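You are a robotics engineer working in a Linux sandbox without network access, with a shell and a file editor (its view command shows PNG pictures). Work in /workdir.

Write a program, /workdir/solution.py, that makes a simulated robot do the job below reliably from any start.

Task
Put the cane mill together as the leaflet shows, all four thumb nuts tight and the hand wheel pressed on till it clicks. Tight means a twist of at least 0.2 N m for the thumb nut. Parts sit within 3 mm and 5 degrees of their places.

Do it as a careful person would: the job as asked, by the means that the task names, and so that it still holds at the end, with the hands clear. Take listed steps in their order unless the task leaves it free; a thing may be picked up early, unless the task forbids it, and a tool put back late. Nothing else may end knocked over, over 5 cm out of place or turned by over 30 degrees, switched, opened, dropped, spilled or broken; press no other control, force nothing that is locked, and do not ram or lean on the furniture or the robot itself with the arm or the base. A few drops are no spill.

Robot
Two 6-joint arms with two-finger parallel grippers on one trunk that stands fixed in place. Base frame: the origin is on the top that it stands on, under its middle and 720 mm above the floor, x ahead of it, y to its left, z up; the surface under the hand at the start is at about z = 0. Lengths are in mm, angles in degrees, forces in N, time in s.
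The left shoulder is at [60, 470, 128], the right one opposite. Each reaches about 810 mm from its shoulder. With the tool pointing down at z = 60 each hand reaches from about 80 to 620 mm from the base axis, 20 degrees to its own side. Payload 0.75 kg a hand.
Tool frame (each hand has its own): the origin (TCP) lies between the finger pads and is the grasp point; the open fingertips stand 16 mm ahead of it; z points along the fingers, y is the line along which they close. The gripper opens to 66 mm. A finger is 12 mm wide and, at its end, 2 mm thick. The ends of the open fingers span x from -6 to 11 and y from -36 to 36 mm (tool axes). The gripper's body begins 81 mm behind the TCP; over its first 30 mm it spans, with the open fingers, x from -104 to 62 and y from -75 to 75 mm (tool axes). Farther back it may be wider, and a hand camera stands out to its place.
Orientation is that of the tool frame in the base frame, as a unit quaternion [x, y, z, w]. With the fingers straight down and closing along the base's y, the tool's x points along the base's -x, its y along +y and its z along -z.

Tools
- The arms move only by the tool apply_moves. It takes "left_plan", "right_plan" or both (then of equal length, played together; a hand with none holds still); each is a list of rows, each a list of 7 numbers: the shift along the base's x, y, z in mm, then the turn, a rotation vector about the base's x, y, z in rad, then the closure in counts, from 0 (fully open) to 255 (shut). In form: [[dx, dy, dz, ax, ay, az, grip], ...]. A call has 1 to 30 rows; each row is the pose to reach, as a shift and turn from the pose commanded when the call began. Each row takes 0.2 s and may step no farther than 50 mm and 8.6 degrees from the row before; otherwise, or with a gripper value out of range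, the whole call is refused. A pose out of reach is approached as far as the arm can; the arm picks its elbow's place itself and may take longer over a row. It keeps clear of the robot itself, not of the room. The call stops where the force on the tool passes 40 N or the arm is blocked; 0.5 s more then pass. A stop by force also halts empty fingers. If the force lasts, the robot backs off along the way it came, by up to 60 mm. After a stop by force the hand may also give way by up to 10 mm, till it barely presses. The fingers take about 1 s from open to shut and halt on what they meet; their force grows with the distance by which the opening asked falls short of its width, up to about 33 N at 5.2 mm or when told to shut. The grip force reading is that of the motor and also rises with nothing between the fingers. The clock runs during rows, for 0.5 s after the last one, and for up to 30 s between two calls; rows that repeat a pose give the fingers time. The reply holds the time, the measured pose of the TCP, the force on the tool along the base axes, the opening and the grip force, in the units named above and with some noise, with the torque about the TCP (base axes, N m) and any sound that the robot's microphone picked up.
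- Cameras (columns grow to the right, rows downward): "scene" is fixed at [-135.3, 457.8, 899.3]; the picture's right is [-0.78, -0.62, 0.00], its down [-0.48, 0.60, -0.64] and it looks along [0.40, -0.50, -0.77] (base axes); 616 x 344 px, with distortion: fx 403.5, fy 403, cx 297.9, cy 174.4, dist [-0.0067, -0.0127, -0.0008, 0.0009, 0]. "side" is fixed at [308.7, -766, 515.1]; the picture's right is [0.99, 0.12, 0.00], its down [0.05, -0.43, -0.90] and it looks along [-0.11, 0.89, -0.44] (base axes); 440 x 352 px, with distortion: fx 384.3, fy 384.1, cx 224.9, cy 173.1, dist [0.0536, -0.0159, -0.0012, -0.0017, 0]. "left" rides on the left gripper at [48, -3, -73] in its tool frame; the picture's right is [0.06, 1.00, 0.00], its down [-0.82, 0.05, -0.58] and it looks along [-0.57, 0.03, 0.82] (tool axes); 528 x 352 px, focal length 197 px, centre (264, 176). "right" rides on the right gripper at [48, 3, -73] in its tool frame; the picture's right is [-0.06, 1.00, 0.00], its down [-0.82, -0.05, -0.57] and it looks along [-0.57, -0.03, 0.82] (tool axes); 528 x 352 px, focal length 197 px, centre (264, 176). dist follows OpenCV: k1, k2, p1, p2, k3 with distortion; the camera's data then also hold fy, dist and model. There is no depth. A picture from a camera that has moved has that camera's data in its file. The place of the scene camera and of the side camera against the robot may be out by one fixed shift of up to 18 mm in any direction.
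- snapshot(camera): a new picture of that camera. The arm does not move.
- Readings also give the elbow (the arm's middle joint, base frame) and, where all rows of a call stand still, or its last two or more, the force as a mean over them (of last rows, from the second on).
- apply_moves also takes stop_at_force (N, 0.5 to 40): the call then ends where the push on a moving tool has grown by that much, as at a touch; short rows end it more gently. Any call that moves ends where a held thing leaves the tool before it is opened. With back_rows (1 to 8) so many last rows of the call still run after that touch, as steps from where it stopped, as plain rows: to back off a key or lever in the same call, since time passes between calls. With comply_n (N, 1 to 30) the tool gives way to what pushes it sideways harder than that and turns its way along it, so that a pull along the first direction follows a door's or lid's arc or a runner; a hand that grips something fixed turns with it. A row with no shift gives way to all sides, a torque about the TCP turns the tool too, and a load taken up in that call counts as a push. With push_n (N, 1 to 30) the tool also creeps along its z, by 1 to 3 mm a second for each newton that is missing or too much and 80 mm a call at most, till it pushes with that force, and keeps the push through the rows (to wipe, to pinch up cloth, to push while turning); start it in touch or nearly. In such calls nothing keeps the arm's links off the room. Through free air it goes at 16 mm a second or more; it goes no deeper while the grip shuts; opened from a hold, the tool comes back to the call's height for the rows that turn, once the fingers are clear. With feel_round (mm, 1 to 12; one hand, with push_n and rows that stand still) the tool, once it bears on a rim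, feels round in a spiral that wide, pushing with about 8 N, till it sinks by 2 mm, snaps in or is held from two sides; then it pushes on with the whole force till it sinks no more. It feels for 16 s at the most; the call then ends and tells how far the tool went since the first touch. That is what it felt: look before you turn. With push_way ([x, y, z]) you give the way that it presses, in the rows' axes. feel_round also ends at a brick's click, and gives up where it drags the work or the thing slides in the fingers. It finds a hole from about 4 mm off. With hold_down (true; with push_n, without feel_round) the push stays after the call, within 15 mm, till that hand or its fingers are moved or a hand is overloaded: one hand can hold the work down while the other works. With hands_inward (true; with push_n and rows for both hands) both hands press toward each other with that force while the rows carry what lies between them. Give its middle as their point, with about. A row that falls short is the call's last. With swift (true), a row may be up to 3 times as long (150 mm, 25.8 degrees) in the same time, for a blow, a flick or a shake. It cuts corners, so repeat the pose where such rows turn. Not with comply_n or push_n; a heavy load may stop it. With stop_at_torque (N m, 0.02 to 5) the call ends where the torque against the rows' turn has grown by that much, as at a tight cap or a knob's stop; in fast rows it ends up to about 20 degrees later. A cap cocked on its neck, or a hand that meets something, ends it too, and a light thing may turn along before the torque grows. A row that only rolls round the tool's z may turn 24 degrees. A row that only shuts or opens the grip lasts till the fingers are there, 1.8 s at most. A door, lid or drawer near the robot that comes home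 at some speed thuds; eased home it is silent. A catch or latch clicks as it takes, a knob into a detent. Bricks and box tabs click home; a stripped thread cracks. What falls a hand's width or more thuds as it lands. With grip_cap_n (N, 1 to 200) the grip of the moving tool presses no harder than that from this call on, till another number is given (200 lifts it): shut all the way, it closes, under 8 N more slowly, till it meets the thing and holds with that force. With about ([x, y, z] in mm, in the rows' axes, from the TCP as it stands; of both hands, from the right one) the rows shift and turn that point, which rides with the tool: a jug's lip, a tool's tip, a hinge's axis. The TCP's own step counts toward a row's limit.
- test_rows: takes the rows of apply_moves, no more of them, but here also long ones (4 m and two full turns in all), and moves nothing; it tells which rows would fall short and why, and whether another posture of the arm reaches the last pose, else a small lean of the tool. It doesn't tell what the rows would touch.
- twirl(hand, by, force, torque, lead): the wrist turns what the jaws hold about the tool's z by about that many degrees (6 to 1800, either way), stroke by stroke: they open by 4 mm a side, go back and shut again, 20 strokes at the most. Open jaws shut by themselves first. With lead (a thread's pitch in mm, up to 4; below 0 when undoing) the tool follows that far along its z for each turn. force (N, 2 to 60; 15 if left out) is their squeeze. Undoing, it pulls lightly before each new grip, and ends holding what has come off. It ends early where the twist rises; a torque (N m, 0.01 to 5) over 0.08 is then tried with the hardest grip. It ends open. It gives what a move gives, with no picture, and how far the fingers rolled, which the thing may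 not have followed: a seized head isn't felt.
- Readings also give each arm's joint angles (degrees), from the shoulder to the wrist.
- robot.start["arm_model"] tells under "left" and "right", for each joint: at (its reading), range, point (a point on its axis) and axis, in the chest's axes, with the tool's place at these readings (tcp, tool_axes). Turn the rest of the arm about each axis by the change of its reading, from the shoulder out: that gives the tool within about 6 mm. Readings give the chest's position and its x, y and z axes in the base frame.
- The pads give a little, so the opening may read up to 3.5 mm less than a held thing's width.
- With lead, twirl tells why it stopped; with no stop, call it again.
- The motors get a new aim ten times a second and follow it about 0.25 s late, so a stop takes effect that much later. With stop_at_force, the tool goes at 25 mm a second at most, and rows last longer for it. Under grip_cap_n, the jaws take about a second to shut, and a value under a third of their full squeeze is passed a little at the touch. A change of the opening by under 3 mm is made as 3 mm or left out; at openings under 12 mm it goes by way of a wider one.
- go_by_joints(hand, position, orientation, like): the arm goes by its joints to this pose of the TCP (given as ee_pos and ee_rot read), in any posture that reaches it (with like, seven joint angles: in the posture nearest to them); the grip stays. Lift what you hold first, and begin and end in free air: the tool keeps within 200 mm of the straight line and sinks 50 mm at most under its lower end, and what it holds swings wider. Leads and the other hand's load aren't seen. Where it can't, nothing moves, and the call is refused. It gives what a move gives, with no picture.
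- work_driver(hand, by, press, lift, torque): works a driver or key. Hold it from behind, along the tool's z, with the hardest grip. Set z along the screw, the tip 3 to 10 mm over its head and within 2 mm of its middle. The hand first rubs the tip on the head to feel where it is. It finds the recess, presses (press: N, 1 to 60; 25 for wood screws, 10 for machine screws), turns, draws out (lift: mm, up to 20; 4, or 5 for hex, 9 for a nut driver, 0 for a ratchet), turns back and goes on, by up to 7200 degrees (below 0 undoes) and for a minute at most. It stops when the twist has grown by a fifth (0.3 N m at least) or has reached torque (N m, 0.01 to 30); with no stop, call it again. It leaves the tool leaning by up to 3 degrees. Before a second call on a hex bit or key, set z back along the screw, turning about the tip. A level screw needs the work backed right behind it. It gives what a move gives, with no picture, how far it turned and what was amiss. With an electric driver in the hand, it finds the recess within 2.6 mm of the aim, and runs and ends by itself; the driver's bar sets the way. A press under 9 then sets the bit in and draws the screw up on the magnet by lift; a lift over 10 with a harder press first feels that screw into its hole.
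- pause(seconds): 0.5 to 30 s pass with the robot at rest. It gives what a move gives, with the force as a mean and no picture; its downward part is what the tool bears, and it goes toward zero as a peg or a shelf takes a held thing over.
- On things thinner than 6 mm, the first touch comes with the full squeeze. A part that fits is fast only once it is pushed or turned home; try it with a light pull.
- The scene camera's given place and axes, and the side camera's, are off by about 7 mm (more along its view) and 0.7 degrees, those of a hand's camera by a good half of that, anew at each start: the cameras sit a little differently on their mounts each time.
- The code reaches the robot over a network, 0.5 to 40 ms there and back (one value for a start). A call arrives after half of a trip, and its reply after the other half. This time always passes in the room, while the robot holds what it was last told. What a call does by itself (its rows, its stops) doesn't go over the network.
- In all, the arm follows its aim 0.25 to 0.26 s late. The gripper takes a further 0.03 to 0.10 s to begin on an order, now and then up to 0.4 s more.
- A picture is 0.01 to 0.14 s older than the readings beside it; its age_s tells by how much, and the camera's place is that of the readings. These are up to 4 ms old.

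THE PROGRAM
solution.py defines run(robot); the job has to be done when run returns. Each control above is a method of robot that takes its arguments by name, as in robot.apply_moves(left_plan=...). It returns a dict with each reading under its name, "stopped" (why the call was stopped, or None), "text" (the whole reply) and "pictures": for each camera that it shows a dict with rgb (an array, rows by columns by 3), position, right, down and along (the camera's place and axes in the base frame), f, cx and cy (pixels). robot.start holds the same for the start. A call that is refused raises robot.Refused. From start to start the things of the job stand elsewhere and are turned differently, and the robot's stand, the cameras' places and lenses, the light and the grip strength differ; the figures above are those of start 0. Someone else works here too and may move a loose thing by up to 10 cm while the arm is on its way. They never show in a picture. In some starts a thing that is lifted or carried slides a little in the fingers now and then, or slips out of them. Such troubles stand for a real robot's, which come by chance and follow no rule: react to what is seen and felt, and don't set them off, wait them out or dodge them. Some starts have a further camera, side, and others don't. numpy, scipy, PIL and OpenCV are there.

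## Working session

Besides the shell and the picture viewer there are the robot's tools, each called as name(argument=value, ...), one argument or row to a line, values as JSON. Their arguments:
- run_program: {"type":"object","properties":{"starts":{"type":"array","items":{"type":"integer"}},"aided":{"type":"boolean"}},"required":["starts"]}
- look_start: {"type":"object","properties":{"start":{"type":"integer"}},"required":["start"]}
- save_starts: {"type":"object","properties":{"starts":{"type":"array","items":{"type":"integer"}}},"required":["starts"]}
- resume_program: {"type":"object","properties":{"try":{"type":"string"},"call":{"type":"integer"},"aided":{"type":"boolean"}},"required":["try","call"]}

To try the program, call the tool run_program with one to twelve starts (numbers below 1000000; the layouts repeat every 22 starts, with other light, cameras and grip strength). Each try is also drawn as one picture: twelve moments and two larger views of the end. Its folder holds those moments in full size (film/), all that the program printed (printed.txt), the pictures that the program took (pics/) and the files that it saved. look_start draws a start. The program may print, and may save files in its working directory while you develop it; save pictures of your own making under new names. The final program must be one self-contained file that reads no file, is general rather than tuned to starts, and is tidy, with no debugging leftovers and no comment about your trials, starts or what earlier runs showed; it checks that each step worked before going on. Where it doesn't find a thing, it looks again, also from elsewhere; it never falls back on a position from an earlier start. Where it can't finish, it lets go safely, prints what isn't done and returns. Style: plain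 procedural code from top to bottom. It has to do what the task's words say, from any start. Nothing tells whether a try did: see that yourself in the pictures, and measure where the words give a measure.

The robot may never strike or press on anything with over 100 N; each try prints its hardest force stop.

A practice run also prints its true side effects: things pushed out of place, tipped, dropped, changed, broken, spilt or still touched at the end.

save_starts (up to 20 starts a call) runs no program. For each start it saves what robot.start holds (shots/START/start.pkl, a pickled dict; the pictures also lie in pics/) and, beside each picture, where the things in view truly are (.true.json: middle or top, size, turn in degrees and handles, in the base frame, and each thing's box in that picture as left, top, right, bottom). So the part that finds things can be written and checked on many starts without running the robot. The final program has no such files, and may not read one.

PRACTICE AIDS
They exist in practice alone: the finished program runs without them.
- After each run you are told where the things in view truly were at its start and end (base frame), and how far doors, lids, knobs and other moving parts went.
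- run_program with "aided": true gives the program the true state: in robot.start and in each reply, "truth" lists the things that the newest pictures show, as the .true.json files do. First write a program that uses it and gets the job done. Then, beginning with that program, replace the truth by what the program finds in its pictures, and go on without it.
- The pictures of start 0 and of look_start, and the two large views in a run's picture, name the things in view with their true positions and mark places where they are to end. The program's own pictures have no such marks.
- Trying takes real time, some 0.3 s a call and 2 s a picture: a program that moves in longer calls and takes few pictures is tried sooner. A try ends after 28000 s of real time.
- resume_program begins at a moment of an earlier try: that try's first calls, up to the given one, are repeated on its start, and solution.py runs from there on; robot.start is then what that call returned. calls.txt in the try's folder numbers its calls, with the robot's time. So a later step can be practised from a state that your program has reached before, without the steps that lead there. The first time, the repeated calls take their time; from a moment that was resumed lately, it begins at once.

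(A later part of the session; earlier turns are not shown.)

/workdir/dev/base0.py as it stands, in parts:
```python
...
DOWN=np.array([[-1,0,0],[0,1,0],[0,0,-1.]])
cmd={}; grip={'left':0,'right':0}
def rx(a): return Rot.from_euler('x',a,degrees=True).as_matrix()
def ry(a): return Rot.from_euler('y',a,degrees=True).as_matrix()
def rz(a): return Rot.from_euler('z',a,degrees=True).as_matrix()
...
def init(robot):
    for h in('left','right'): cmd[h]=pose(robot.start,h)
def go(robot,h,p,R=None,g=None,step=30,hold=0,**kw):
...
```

run_program(
  starts=[0],
)

```text
start 0: the program ran to its end; ended at 14 s after 20 calls; force stops 0; side effects: none; picture: runs/003_start0/film.png
truly, at the start (base frame, mm): cane mill frame middle [266.0, -3.0, 93.0], turned -94.0 degrees; short roller middle [127.0, 234.0, 35.0], turned -4.0 degrees; long roller middle [201.0, 227.0, 35.0], turned -4.0 degrees; juice pan middle [307.0, 155.0, 24.0], turned -94.0 degrees; nylon block middle [321.0, 284.0, 33.0], turned -94.0 degrees; brass saddle middle [286.0, -157.0, 24.0], turned -94.0 degrees; nylon block middle [317.0, 229.0, 33.0], turned -94.0 degrees; brass saddle middle [152.0, -148.0, 24.0], turned -94.0 degrees; mill cover middle [283.0, -260.0, 23.0], turned -94.0 degrees; thumb nut middle [131.0, 96.0, 20.0], turned -94.0 degrees; thumb nut middle [127.0, 36.0, 20.0], turned -94.0 degrees; thumb nut middle [123.0, -24.0, 20.0], turned -94.0 degrees; thumb nut middle [119.0, -84.0, 20.0], turned -94.0 degrees; hand wheel middle [140.0, -252.0, 41.0], turned -94.0 degrees; cane mill leaflet middle [497.0, 23.0, 333.0], turned -88.0 degrees; cane mill board middle [222.0, 0.0, 12.0], turned -94.0 degrees
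truly, at the end (base frame, mm): cane mill frame middle [266.0, -3.0, 93.0], turned -94.0 degrees; short roller middle [127.0, 234.0, 35.0], turned -4.0 degrees; long roller middle [201.0, 227.0, 35.0], turned -4.0 degrees; juice pan middle [307.0, 155.0, 24.0], turned -94.0 degrees; nylon block middle [321.0, 284.0, 33.0], turned -94.0 degrees; brass saddle middle [286.0, -157.0, 24.0], turned -94.0 degrees; nylon block middle [317.0, 229.0, 33.0], turned -94.0 degrees; brass saddle middle [152.0, -148.0, 24.0], turned -94.0 degrees; mill cover middle [283.0, -260.0, 23.0], turned -94.0 degrees; thumb nut middle [131.0, 96.0, 20.0], turned -94.0 degrees; thumb nut middle [127.0, 36.0, 20.0], turned -94.0 degrees; thumb nut middle [123.0, -24.0, 20.0], turned -94.0 degrees; thumb nut middle [119.0, -84.0, 20.0], turned -94.0 degrees; hand wheel middle [140.0, -252.0, 41.0], turned -94.0 degrees; cane mill board middle [222.0, 0.0, 12.0], turned -94.0 degrees; cane mill leaflet middle [497.0, 23.0, 333.0], turned -88.0 degrees
330. 300.] err [2.8 0.1 3.2] [ 0.1 -0.5 -0.2] F [3.5, -0.9, 3.3] stopped None clock 2.0 [] 0.51
clock: 2.0
left_ee_pos: [252.8, 330.1, 303.2]
left_ee_rot: [0.002, 1.0, 0.001, 0.004]
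left_wrist_force: [3.5, -0.9, 3.3]
left_moment: [-0.09, -0.01, -0.1]
left_gripper_width: 65.9
left_finger_force: 0.2
left_joint angles: [36.3, -21.4, 0.0, 97.1, -0.3, 103.9, 36.0]
left_elbow: [17.0, 502.0, 429.0]
right_ee_pos: [287.1, -30.4, 267.1]
right_ee_rot: [-0.004, 1.0, -0.004, -0.001]
right_wrist_force: [1.1, 2.6, 1.7]
right_moment: [-0.03, 0.02, 0.04]
right_gripper_width: 65.9
right_finger_force: 0.0
right_joint angles: [62.7, 37.5, 0.0, 25.3, -0.1, 117.7, 62.1]
right_elbow: [165.0, -266.1, 330.0]
left joints allow a turn about the tool's z of: [210.0, -130.0]
chest position: [-0.0, -0.1, 128.1]
chest axes: [[1.0, 0.0, 0.0], [0.0, 1.0, 0.0], [0.0, 0.0, 1.0]]
dict_keys(['stopped', 'text', 'clock', 'left_ee_pos', 'left_ee_rot', 'left_wrist_force', 'left_moment', 'left_gripper_width', 'left_finger_force', 'left_joint angles', 'left_elbow', 'right_ee_pos', 'right_ee_rot', 'right_wrist_force', 'right_moment', 'right_gripper_width', 'right_finger_force', 'right_joint angles', 'right_elbow', "left joints allow a turn about the tool's z of", 'chest position', 'chest axes', 'pictures'])
right cmd [ 300. -100.  330.] err [-0.5  4.7 -5.4] [-1.3  0.7 -0.2] F [-0.6, -0.2, -4.0] stopped None clock 3.3 [] 0.34
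right cmd [ 380. -100.  330.] err [ 2.8  0.9 -3.6] [-0.6  1.   0.4] F [7.5, 10.7, 7.1] stopped None clock 4.6 [] 0.34
right cmd [380.  20. 330.] err [  0.4 -69.9   2.2] [0.2 0.3 0.6] F [-1.8, -3.1, -1.9] stopped None clock 5.6 [] 0.29
right cmd [380. 140. 330.] err [   0.4 -190.3    1.8] [-0.   0.3  0.6] F [-1.8, -4.7, -1.5] stopped None clock 6.3 [] 0.45
right cmd [425. 140. 410.] err [ -44.6 -190.2  -78.1] [-0.   0.3  0.6] F [-1.4, -3.6, -1.0] stopped None clock 7.1 [] 0.2
right cmd [425.  20. 410.] err [ -44.1 -187.9  -79.9] [-0.4  0.7  0.5] F [5.4, 7.2, 6.0] stopped None clock 8.5 [] 0.38
right cmd [ 425. -100.  410.] err [ -43.  -188.9  -74.6] [0.5 0.5 0.5] F [4.3, 3.3, 4.0] stopped None clock 9.8 [] 0.33
right cmd [ 350. -100.  265.] err [ -45.2 -191.9  -72.9] [0.4 0.2 0.6] F [3.7, 3.6, 2.3] stopped None clock 11.6 [] 0.43
right cmd [350.  20. 265.] err [ -46.3 -196.1  -77.3] [-0.1  0.2  0.8] F [-2.9, -6.2, -0.7] stopped None clock 12.9 [] 0.33
right cmd [350. 140. 265.] err [ -44.8 -197.4  -78. ] [-0.3 -0.1  0.9] F [-2.3, -7.4, -1.4] stopped None clock 14.2 [] 0.31
taken
```

```bash
cd /workdir; ls runs/003_start0 runs/003_start0/pics; head -c 600 runs/003_start0/printed.txt; cat runs/003_start0/calls.txt | head -5; cat > dev/mont.py <<'E'
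import sys,cv2,numpy as np
# usage: mont.py out cols scale rot files...
out,cols,sc,rot=sys.argv[1],int(sys.argv[2]),float(sys.argv[3]),int(sys.argv[4])
ims=[]
for f in sys.argv[5:]:
    im=cv2.imread(f)
    if rot: im=im[::-1,::-1].copy()
    im=cv2.resize(im,None,fx=sc,fy=sc,interpolation=cv2.INTER_CUBIC if sc>1 else cv2.INTER_AREA)
    cv2.putText(im,f.split('/')[-1][:-4],(4,14),0,0.5,(0,255,255),1)
    ims.append(im)
H=max(i.shape[0] for i in ims);W=max(i.shape[1] for i in ims)
ims=[np.pad(i,((0,H-i.shape[0]),(0,W-i.shape[1]),(0,0))) for i in ims]
while len(ims)%cols: ims.append(ims[0]*0)
cv2.imwrite(out,np.vstack([np.hstack(ims[i:i+cols]) for i in range(0,len(ims),cols)]))
E
python3 dev/mont.py /tmp/m.png 3 1 1 $(ls runs/003_start0/pics/*right.png | tail -9)
```

```text
runs/003_start0:
calls.txt
film
film.png
pics
printed.txt
solution.py

runs/003_start0/pics:
000_left.json
000_left.png
000_right.json
000_right.png
000_scene.json
000_scene.png
000_side.json
000_side.png
004_right.json
004_right.png
007_right.json
007_right.png
009_right.json
009_right.png
011_right.json
011_right.png
013_right.json
013_right.png
015_right.json
015_right.png
018_right.json
018_right.png
020_right.json
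020_right.png
022_right.json
022_right.png
['Refused', 'start']
left cmd [250. 330. 300.] err [2.8 0.1 3.2] [ 0.1 -0.5 -0.2] F [3.5, -0.9, 3.3] stopped None clock 2.0 [] 0.51
clock: 2.0
left_ee_pos: [252.8, 330.1, 303.2]
left_ee_rot: [0.002, 1.0, 0.001, 0.004]
left_wrist_force: [3.5, -0.9, 3.3]
left_moment: [-0.09, -0.01, -0.1]
left_gripper_width: 65.9
left_finger_force: 0.2
left_joint angles: [36.3, -21.4, 0.0, 97.1, -0.3, 103.9, 36.0]
left_elbow: [17.0, 502.0, 429.0]
right_ee_pos: [287.1, -30.4, 267.1]
right_ee_rot: [-0.004, 1.0, -0.004, -0.001]
right_wrist_force: [1.1, 2.6, 1.7]
right_moment: [-0.03, 0.02, 0.04]
right_gripper_width:1 2.0 s apply_moves
2 3.3 s apply_moves
3 4.6 s apply_moves
4 4.6 s snapshot
5 5.6 s apply_moves
```

View /tmp/m.png

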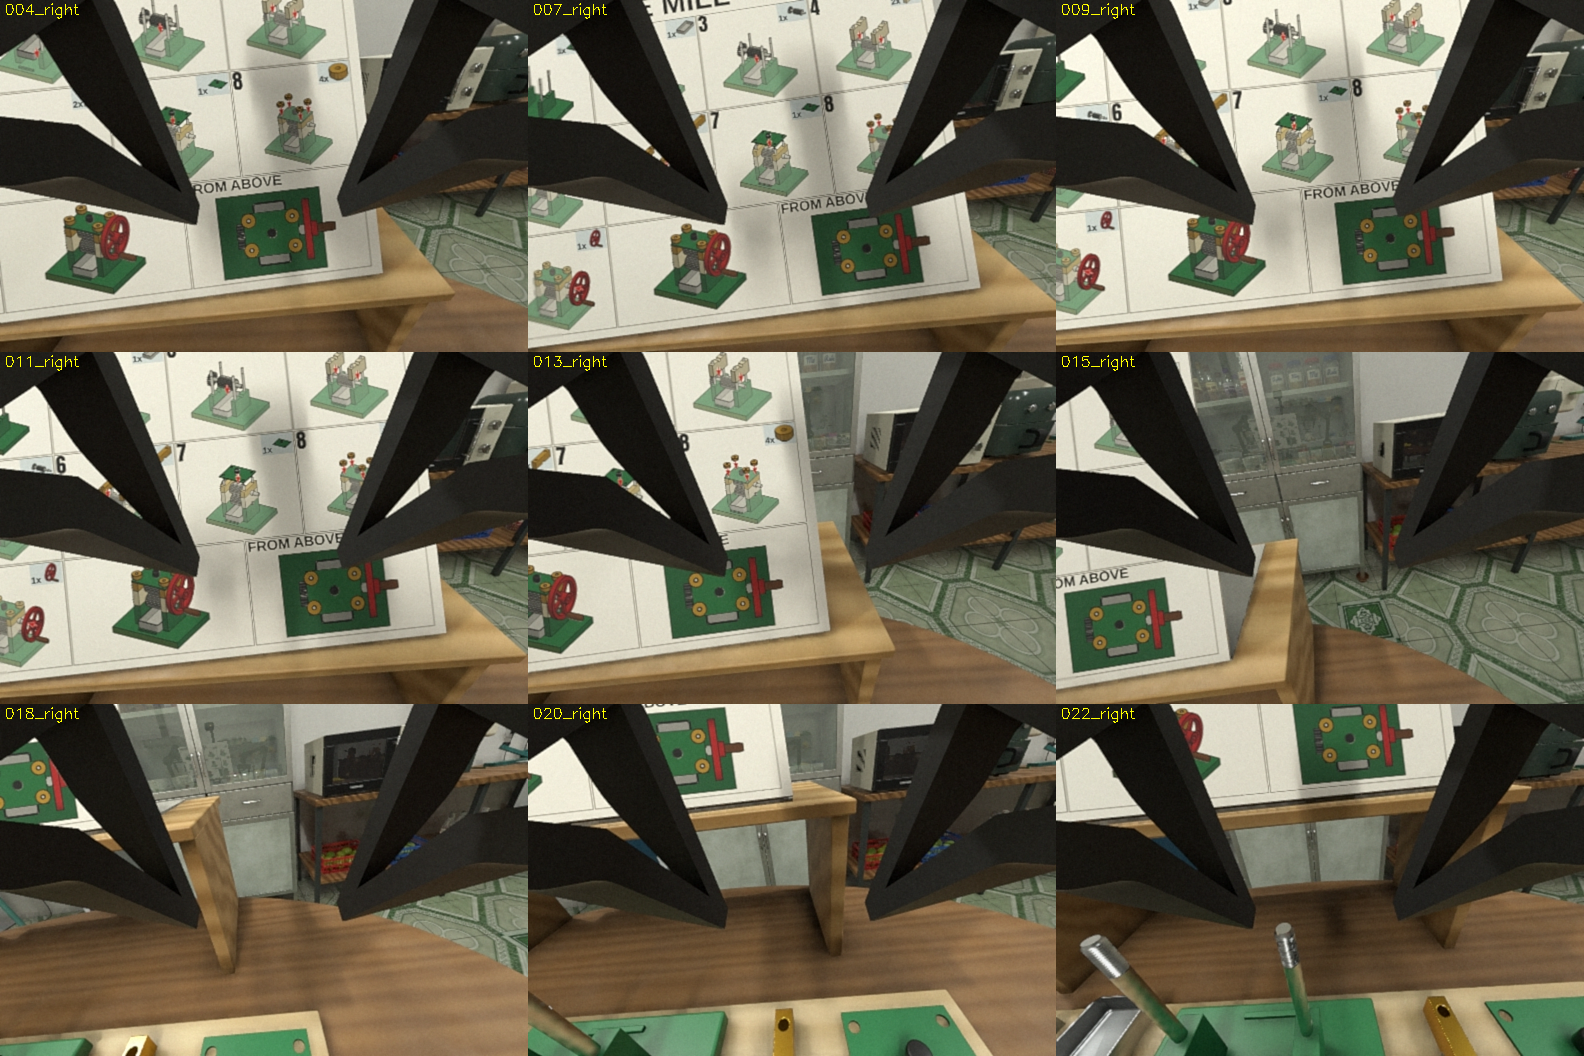

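```bash
cd /workdir; cat >> dev/base0.py <<'E'
CAMP={'left':np.array([48,-3,-73.]),'right':np.array([48,3,-73.])}
def look_pose(h,campos,along,toolx_hint):
    # tool orientation so that the camera looks along `along`, with the camera offset toward toolx_hint
    a=np.array(along,float);a/=np.linalg.norm(a)
    u=np.array(toolx_hint,float);u-=a*(a@u);u/=np.linalg.norm(u)
    s,c=0.572,0.82
    z=c*a+s*u; x=-s*a+c*u; x/=np.linalg.norm(x); z/=np.linalg.norm(z)
    R=np.column_stack([x,np.cross(z,x),z])
    return np.array(campos,float)-R@CAMP[h],R
def reach(h,p,R):
    w=np.array(p)-200*R[:,2]-np.array([60,470 if h=='left' else -470,128])
    return np.linalg.norm(w)
E
cat dev/base0.py > /tmp/t.py; cat >> /tmp/t.py <<'E'
n=np.array([0.94,0,-0.342])
for h,s in(('left',-1),('right',1)):
  for y in (170,70,-30,-130):
    for z in (240,320,400):
        c=np.array([400+(z-200)*.364,y,z])-n*135
        p,R=look_pose(h,c,n,[0,s,-0.3])
        print(h,y,z,p.round(),reach(h,p,R).round())
E
python3 /tmp/t.py
```

```text
left 170 240 [369. 169. 253.] 329.0
left 170 320 [398. 169. 333.] 398.0
left 170 400 [427. 169. 413.] 473.0
left 70 240 [369.  69. 253.] 395.0
left 70 320 [398.  69. 333.] 455.0
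left 70 400 [427.  69. 413.] 521.0
left -30 240 [369. -31. 253.] 474.0
left -30 320 [398. -31. 333.] 524.0
left -30 400 [427. -31. 413.] 583.0
left -130 240 [ 369. -131.  253.] 559.0
left -130 320 [ 398. -131.  333.] 603.0
left -130 400 [ 427. -131.  413.] 654.0
right 170 240 [369. 171. 253.] 595.0
right 170 320 [398. 171. 333.] 636.0
right 170 400 [427. 171. 413.] 685.0
right 70 240 [369.  71. 253.] 507.0
right 70 320 [398.  71. 333.] 555.0
right 70 400 [427.  71. 413.] 611.0
right -30 240 [369. -29. 253.] 426.0
right -30 320 [398. -29. 333.] 481.0
right -30 400 [427. -29. 413.] 545.0
right -130 240 [ 369. -129.  253.] 353.0
right -130 320 [ 398. -129.  333.] 419.0
right -130 400 [ 427. -129.  413.] 490.0
```

```bash
cd /workdir; cat dev/base0.py > solution.py; cat >> solution.py <<'E'
def run(robot):
    init(robot)
    n=np.array([0.94,0,-0.342])
    go(robot,'right',[250,-330,280],DOWN)
    go(robot,'left',[250,330,300],DOWN)
    for h,s,ys in(('left',-1,(150,50)),('right',1,(-110,-10))):
        p,R=look_pose(h,[200,-s*250,300],n,[0,s,-0.3])
        go(robot,h,p,R)
        for y in ys:
            for z in (240,320,395):
                c=np.array([400+(z-200)*.364,y,z])-n*135
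                p,R=look_pose(h,c,n,[0,s,-0.3])
                go(robot,h,p,R); robot.snapshot(camera=h)
        p,R=look_pose(h,[200,-s*250,300],n,[0,s,-0.3])
        go(robot,h,p,R)
        go(robot,h,[250,-s*330,280],DOWN)
    for p in ([170,230,110],[290,260,110],[290,160,110],[130,80,100],[240,60,215]):
        go(robot,'left',[cmd['left'][0][0],cmd['left'][0][1],max(p[2],cmd['left'][0][2])],DOWN)
        go(robot,'left',p,DOWN); robot.snapshot(camera='left')
    go(robot,'left',[250,330,280],DOWN)
    for p in ([280,-250,100],[150,-250,130],[150,-140,100],[240,-40,215]):
        go(robot,'right',[cmd['right'][0][0],cmd['right'][0][1],max(p[2],cmd['right'][0][2])],DOWN)
        go(robot,'right',p,DOWN); robot.snapshot(camera='right')
E
```

```text
(no output)
```

run_program(
  starts=[0],
)

```text
start 0: the program ran to its end; ended at 61 s after 60 calls; force stops 0; side effects: none; picture: runs/004_start0/film.png
truly, at the start (base frame, mm): cane mill frame middle [266.0, -3.0, 93.0], turned -94.0 degrees; short roller middle [127.0, 234.0, 35.0], turned -4.0 degrees; long roller middle [201.0, 227.0, 35.0], turned -4.0 degrees; juice pan middle [307.0, 155.0, 24.0], turned -94.0 degrees; nylon block middle [321.0, 284.0, 33.0], turned -94.0 degrees; brass saddle middle [286.0, -157.0, 24.0], turned -94.0 degrees; nylon block middle [317.0, 229.0, 33.0], turned -94.0 degrees; brass saddle middle [152.0, -148.0, 24.0], turned -94.0 degrees; mill cover middle [283.0, -260.0, 23.0], turned -94.0 degrees; thumb nut middle [131.0, 96.0, 20.0], turned -94.0 degrees; thumb nut middle [127.0, 36.0, 20.0], turned -94.0 degrees; thumb nut middle [123.0, -24.0, 20.0], turned -94.0 degrees; thumb nut middle [119.0, -84.0, 20.0], turned -94.0 degrees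; hand wheel middle [140.0, -252.0, 41.0], turned -94.0 degrees; cane mill leaflet middle [497.0, 23.0, 333.0], turned -88.0 degrees; cane mill board middle [222.0, 0.0, 12.0], turned -94.0 degrees
truly, at the end (base frame, mm): cane mill frame middle [266.0, -3.0, 93.0], turned -94.0 degrees; short roller middle [127.0, 234.0, 35.0], turned -4.0 degrees; long roller middle [201.0, 227.0, 35.0], turned -4.0 degrees; juice pan middle [307.0, 155.0, 24.0], turned -94.0 degrees; nylon block middle [321.0, 284.0, 33.0], turned -94.0 degrees; brass saddle middle [286.0, -157.0, 24.0], turned -94.0 degrees; nylon block middle [317.0, 229.0, 33.0], turned -94.0 degrees; brass saddle middle [152.0, -148.0, 24.0], turned -94.0 degrees; mill cover middle [283.0, -260.0, 23.0], turned -94.0 degrees; thumb nut middle [131.0, 96.0, 20.0], turned -94.0 degrees; thumb nut middle [127.0, 36.0, 20.0], turned -94.0 degrees; thumb nut middle [123.0, -24.0, 20.0], turned -94.0 degrees; thumb nut middle [119.0, -84.0, 20.0], turned -94.0 degrees; hand wheel middle [140.0, -252.0, 41.0], turned -94.0 degrees; cane mill board middle [222.0, 0.0, 12.0], turned -94.0 degrees; cane mill leaflet middle [497.0, 23.0, 333.0], turned -88.0 degrees
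.2, -7.6, -6.6] stopped None clock 31.6 [] 0.31
right cmd [ 280.9 -248.5  266.8] err [-2.6 -0.7  7.7] [ 0.3 -0.7 -0.4] F [0.8, 3.3, 1.5] stopped None clock 34.3 [] 0.63
right cmd [ 250. -330.  280.] err [-1.6 -3.2  4.9] [ 0.9  0.3 -0.6] F [-3.8, -3.9, -5.1] stopped None clock 37.0 [] 0.62
left cmd [250. 330. 280.] err [0.3 0.6 4. ] [ 0.1 -0.6  0.6] F [-0.5, 1.2, -2.0] stopped None clock 37.7 [] 0.35
left cmd [170. 230. 110.] err [1.  1.5 8.7] [ 0.  -0.9  0.3] F [0.7, 0.5, 2.3] stopped None clock 39.8 [] 0.49
left cmd [170. 230. 110.] err [1.3 1.3 8.1] [ 0.  -0.9  0.3] F [0.7, -0.2, 2.4] stopped None clock 40.5 [] 0.19
left cmd [290. 260. 110.] err [-7.5  1.6  1.5] [ 0.6 -0.3  0.2] F [-3.6, 3.5, -0.7] stopped None clock 42.0 [] 0.38
left cmd [290. 260. 110.] err [-7.   1.1  1.3] [ 0.6 -0.3  0.1] F [-5.3, 3.4, -0.6] stopped None clock 42.8 [] 0.2
left cmd [290. 160. 110.] err [-2.1  2.4  0.6] [ 0.6 -0.5  0. ] F [-2.7, 4.7, -1.3] stopped None clock 44.1 [] 0.33
left cmd [290. 160. 110.] err [-1.7  2.   0.6] [ 0.6 -0.5  0. ] F [-3.0, 4.5, -1.4] stopped None clock 44.8 [] 0.19
left cmd [130.  80. 100.] err [22.1 18.1  2.9] [ 0.8 -0.7  0. ] F [-1.6, 5.0, -1.0] stopped None clock 46.5 [] 0.41
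left cmd [130.  80. 215.] err [23.1 16.7 -7.6] [ 1.8 -0.5  0.3] F [0.4, -1.1, -3.2] stopped None clock 47.8 [] 0.33
left cmd [240.  60. 215.] err [21.3 17.3  1.6] [ 0.9 -0.6  0.2] F [-3.6, 6.8, -2.9] stopped None clock 49.1 [] 0.49
left cmd [250. 330. 280.] err [25.4  9.5 -0.1] [ 0.2 -0.5  0.1] F [3.0, -3.5, 2.5] stopped None clock 51.6 [] 0.6
right cmd [ 250. -330.  280.] err [-1.3 -2.8  6.8] [ 0.9  0.1 -0.3] F [-2.1, -1.2, -2.0] stopped None clock 52.4 [] 0.19
right cmd [ 280. -250.  100.] err [ 0.3 -3.   9.5] [ 1.1 -0.2  0.1] F [1.7, 0.3, 2.1] stopped None clock 54.3 [] 0.48
right cmd [ 280. -250.  130.] err [-3.1 -5.8 -1.7] [-0.1  1.   0.2] F [-1.1, -1.1, -4.4] stopped None clock 55.0 [] 0.22
right cmd [ 150. -250.  130.] err [1.5 0.4 7.4] [ 0.7 -0.1  0.2] F [2.7, 4.8, 1.1] stopped None clock 56.5 [] 0.4
right cmd [ 150. -250.  130.] err [1.5 0.1 7.3] [ 0.6 -0.1  0.1] F [3.8, 4.9, 1.4] stopped None clock 57.2 [] 0.21
right cmd [ 150. -140.  100.] err [-2.4 -6.4  3.2] [ 0.  -0.1  0.2] F [-1.2, -6.3, -1.3] stopped None clock 58.5 [] 0.34
right cmd [ 150. -140.  215.] err [-2.2 -2.3 -2.8] [-0.7  0.1  0.3] F [-0.5, -0.5, -3.3] stopped None clock 59.9 [] 0.35
right cmd [240. -40. 215.] err [-3.7 -3.4  2.8] [-0.1 -0.1 -0.1] F [-4.5, -9.2, -5.2] stopped None clock 61.4 [] 0.52
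```

```bash
cd /workdir; R=runs/004_start0/pics; ls $R | grep png | tr '\n' ' '; L=($(ls $R/*left.png)); Q=($(ls $R/*right.png)); python3 - <<E
import cv2,json,numpy as np,glob
fs=sorted(glob.glob('$R/*left.png'))[1:7]+sorted(glob.glob('$R/*right.png'))[1:7]
# rectify onto the leaflet plane
ims=[]
for f in fs:
    c=json.load(open(f[:-3]+'json')); im=cv2.imread(f)
    a=np.radians(2); ey=np.array([-np.sin(a),np.cos(a),0]); ex=np.array([np.cos(a),np.sin(a),0]); up=ex*0.342+np.array([0,0,.94])
    o=np.array([497,23,465.]); 
    ctr=np.array(c['position'])+135*np.array(c['along'])
    u0=(ctr-o)@ey; v0=(ctr-o)@up
    U,V=np.meshgrid(u0+np.linspace(100,-100,600),v0+np.linspace(60,-60,360))
    P=o+U[...,None]*ey+V[...,None]*up-np.array(c['position'])
    z=P@c['along']; x=P@c['right']/z*197+264; y=P@c['down']/z*197+176
    ims.append(cv2.remap(im,x.astype('f4'),y.astype('f4'),cv2.INTER_CUBIC))
o=[ims[i] for i in (2,5,11,8,1,4,10,7,0,3,9,6)]
cv2.imwrite('/tmp/m.png',np.vstack([np.hstack(o[i:i+4]) for i in (0,4,8)]))
E
```

```text
000_left.png 000_right.png 000_scene.png 000_side.png 006_left.png 008_left.png 010_left.png 013_left.png 015_left.png 017_left.png 023_right.png 026_right.png 028_right.png 030_right.png 032_right.png 035_right.png 041_left.png 045_left.png 048_left.png 051_left.png 055_left.png 060_right.png 063_right.png 066_right.png 070_right.png 
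```

View /tmp/m.png

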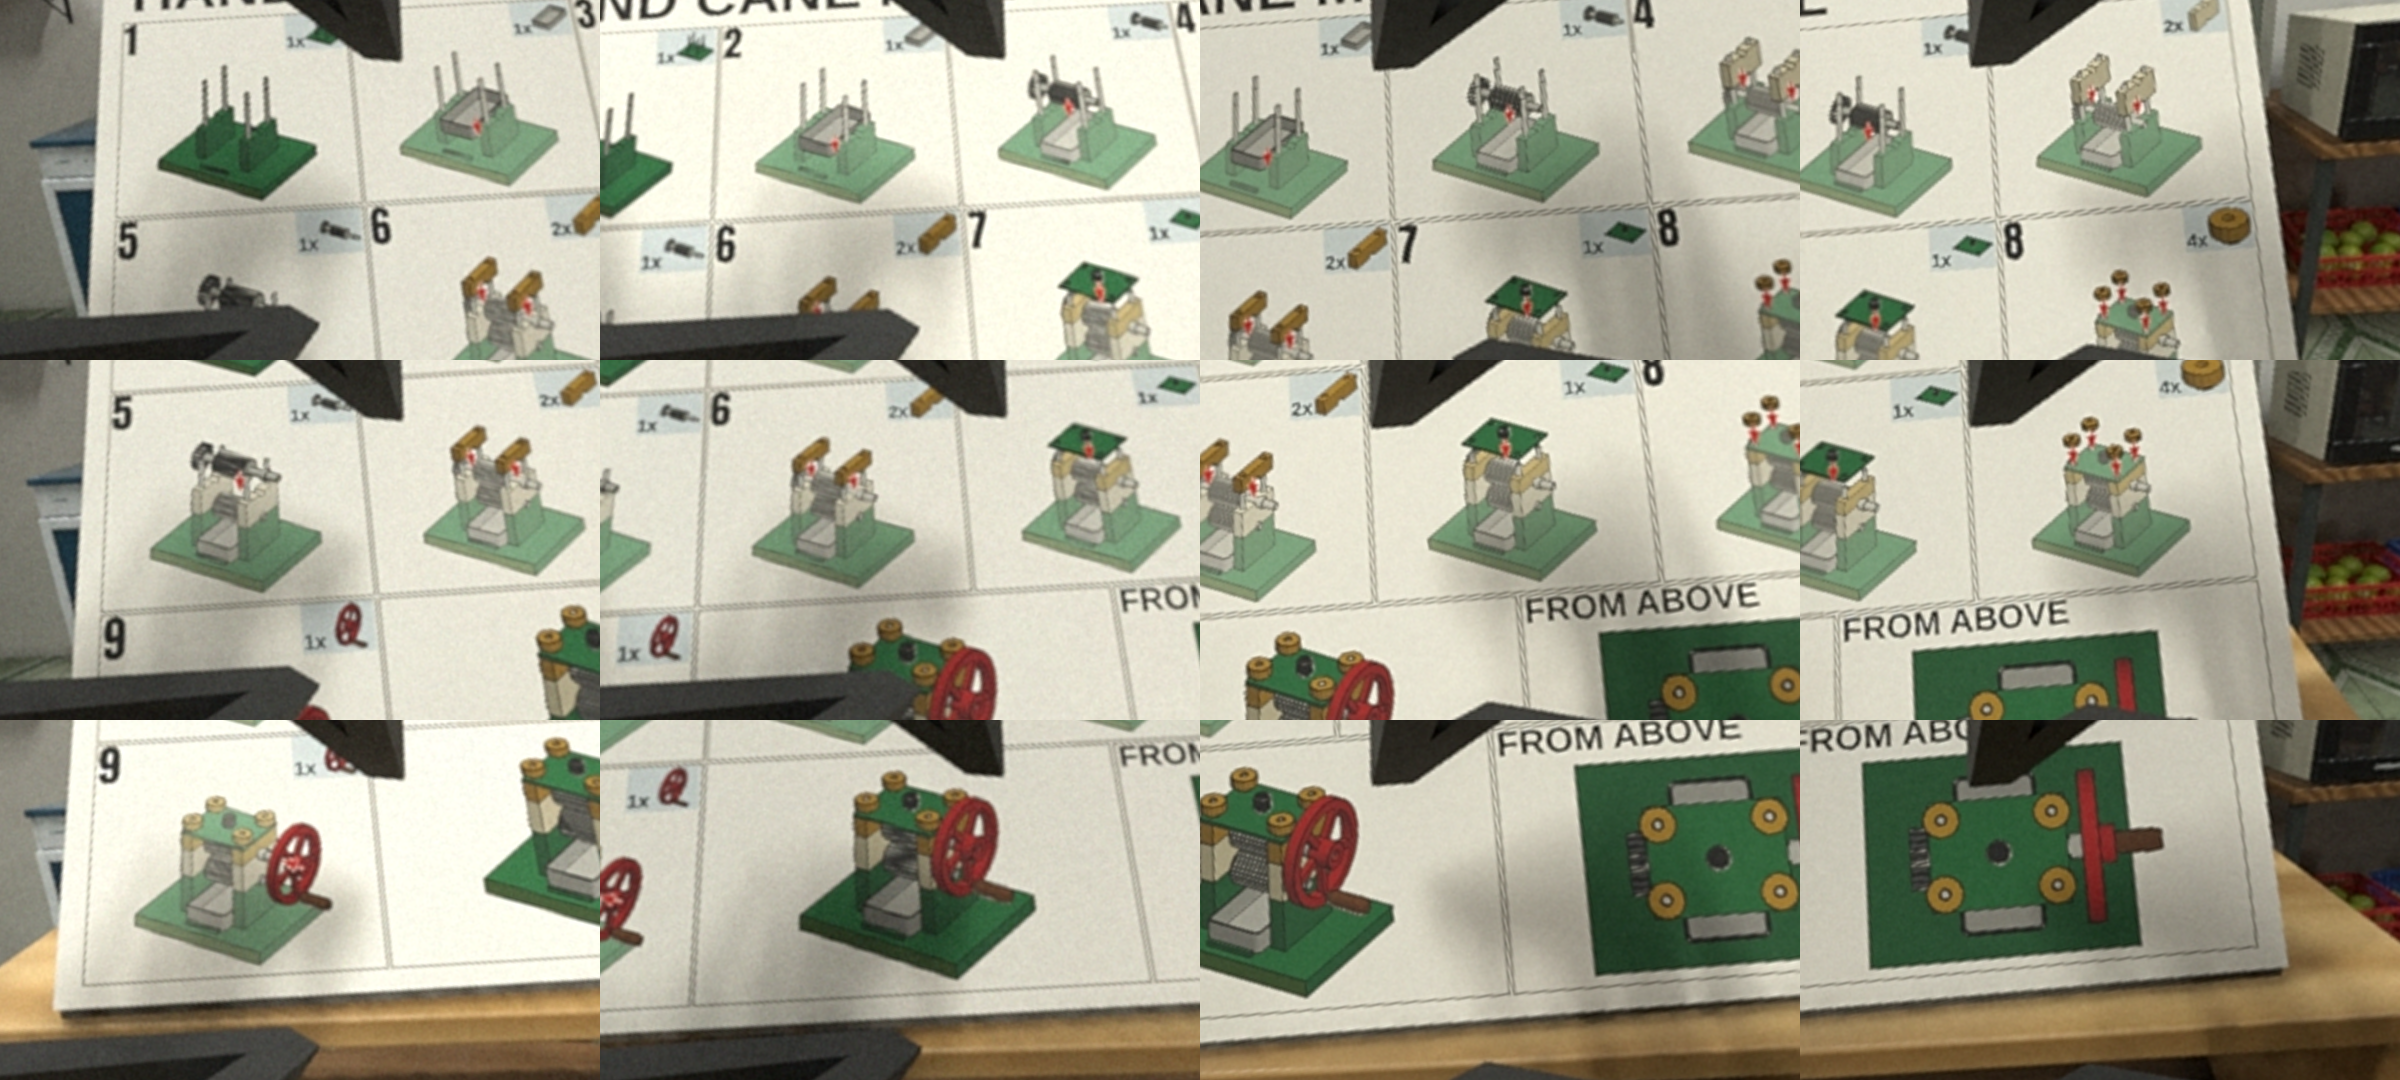

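```bash
cd /workdir; R=runs/004_start0/pics; python3 dev/mont.py /tmp/m.png 2 1.7 1 $R/041_left.png $R/045_left.png $R/048_left.png $R/055_left.png;  python3 dev/mont.py /tmp/m2.png 2 1.7 1 $R/060_right.png $R/063_right.png $R/066_right.png $R/070_right.png
```

```text
(no output)
```

View /tmp/m.png

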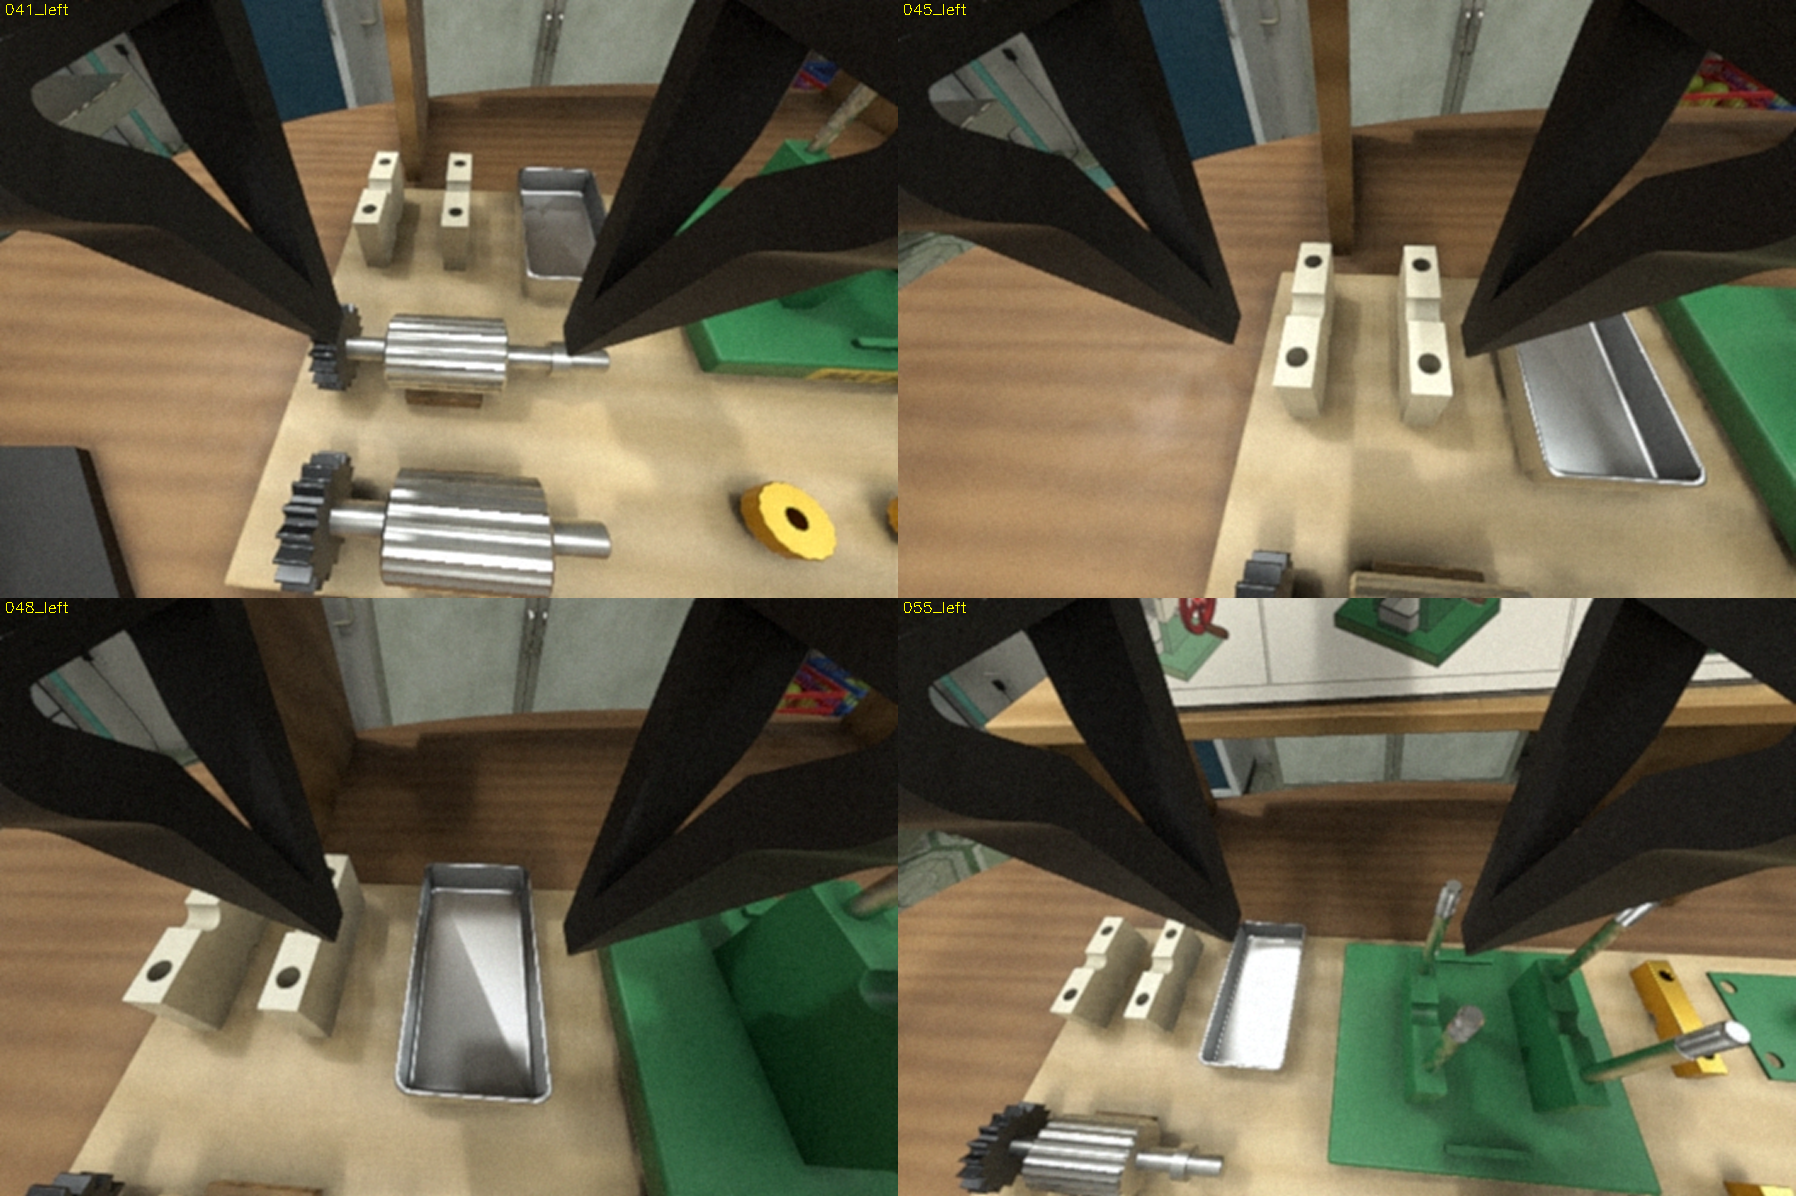

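View /tmp/m2.png

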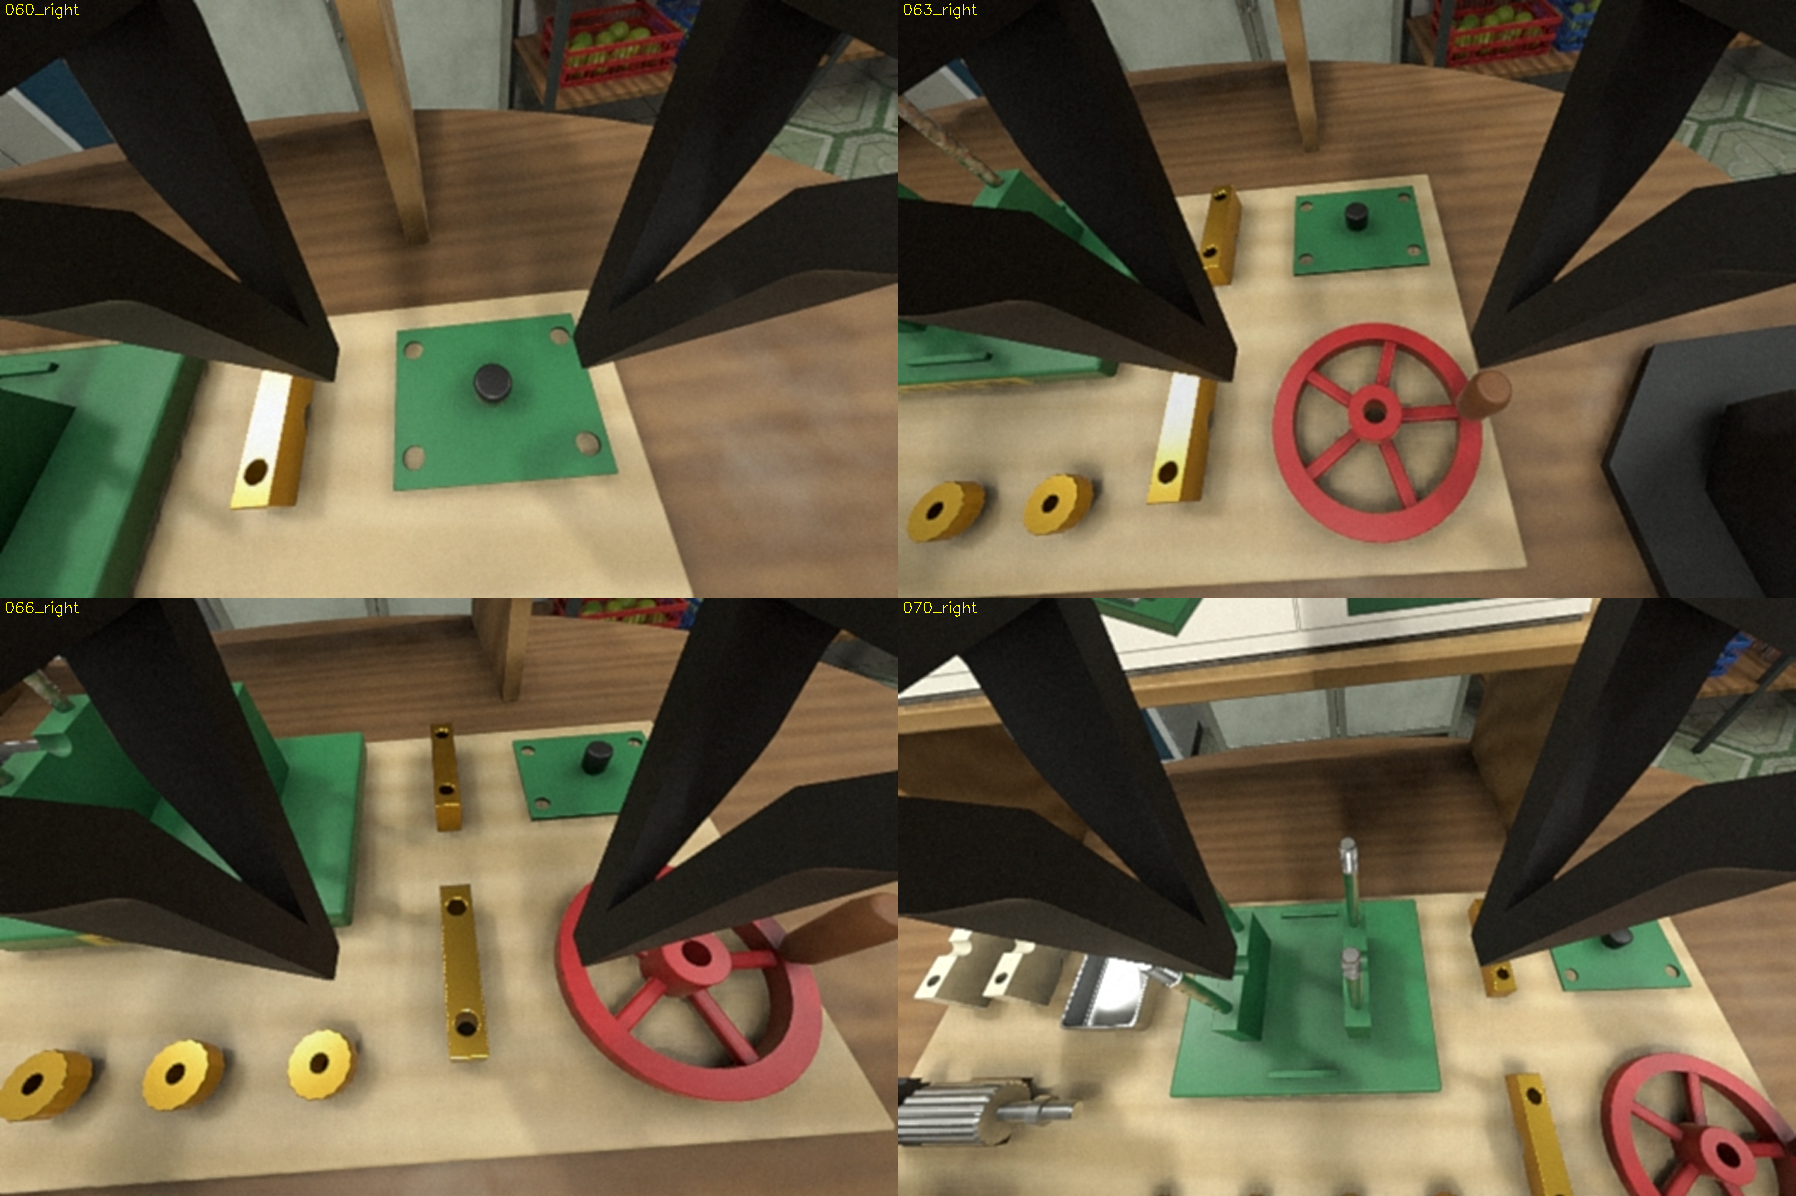

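```bash
cd /workdir; cat dev/base0.py > solution.py; cat >> solution.py <<'E'
LOG=[]
def run(robot):
    init(robot)
    go(robot,'right',[230,-200,200],DOWN)
    go(robot,'left',[250,330,300],DOWN)
    p,R=look_pose('left',[230,40,290],[0,-1,0],[0,0,-1])
    p,R=look_pose('left',[230,40,290],[0,-1,0],[0,0,1])
    print(p,R)
    go(robot,'left',[230,200,300],ry(0)@rx(-45)@rz(-90)@DOWN)
    go(robot,'left',[230,100,290],R)
    go(robot,'left',p,R)
    for a in (0,-45,-90,-135,-180):
        go(robot,'right',[230,-200,200],rz(a)@DOWN)
        robot.snapshot(camera='left')
    for a in (-90,0,90):
        r=go(robot,'right',[230,-200,200],rz(a)@DOWN,g=200); print(r['text'])
    robot.snapshot(camera='left')
    r=go(robot,'right',[230,-200,200],rz(0)@DOWN,g=0)
    for g in (0,40,80,120,160,200,230,255):
        r=go(robot,'right',[230,-200,200],g=g,hold=4); print(g,r['right_gripper_width'],r['right_finger_force'])
        robot.snapshot(camera='right')
E
```

```text
(no output)
```

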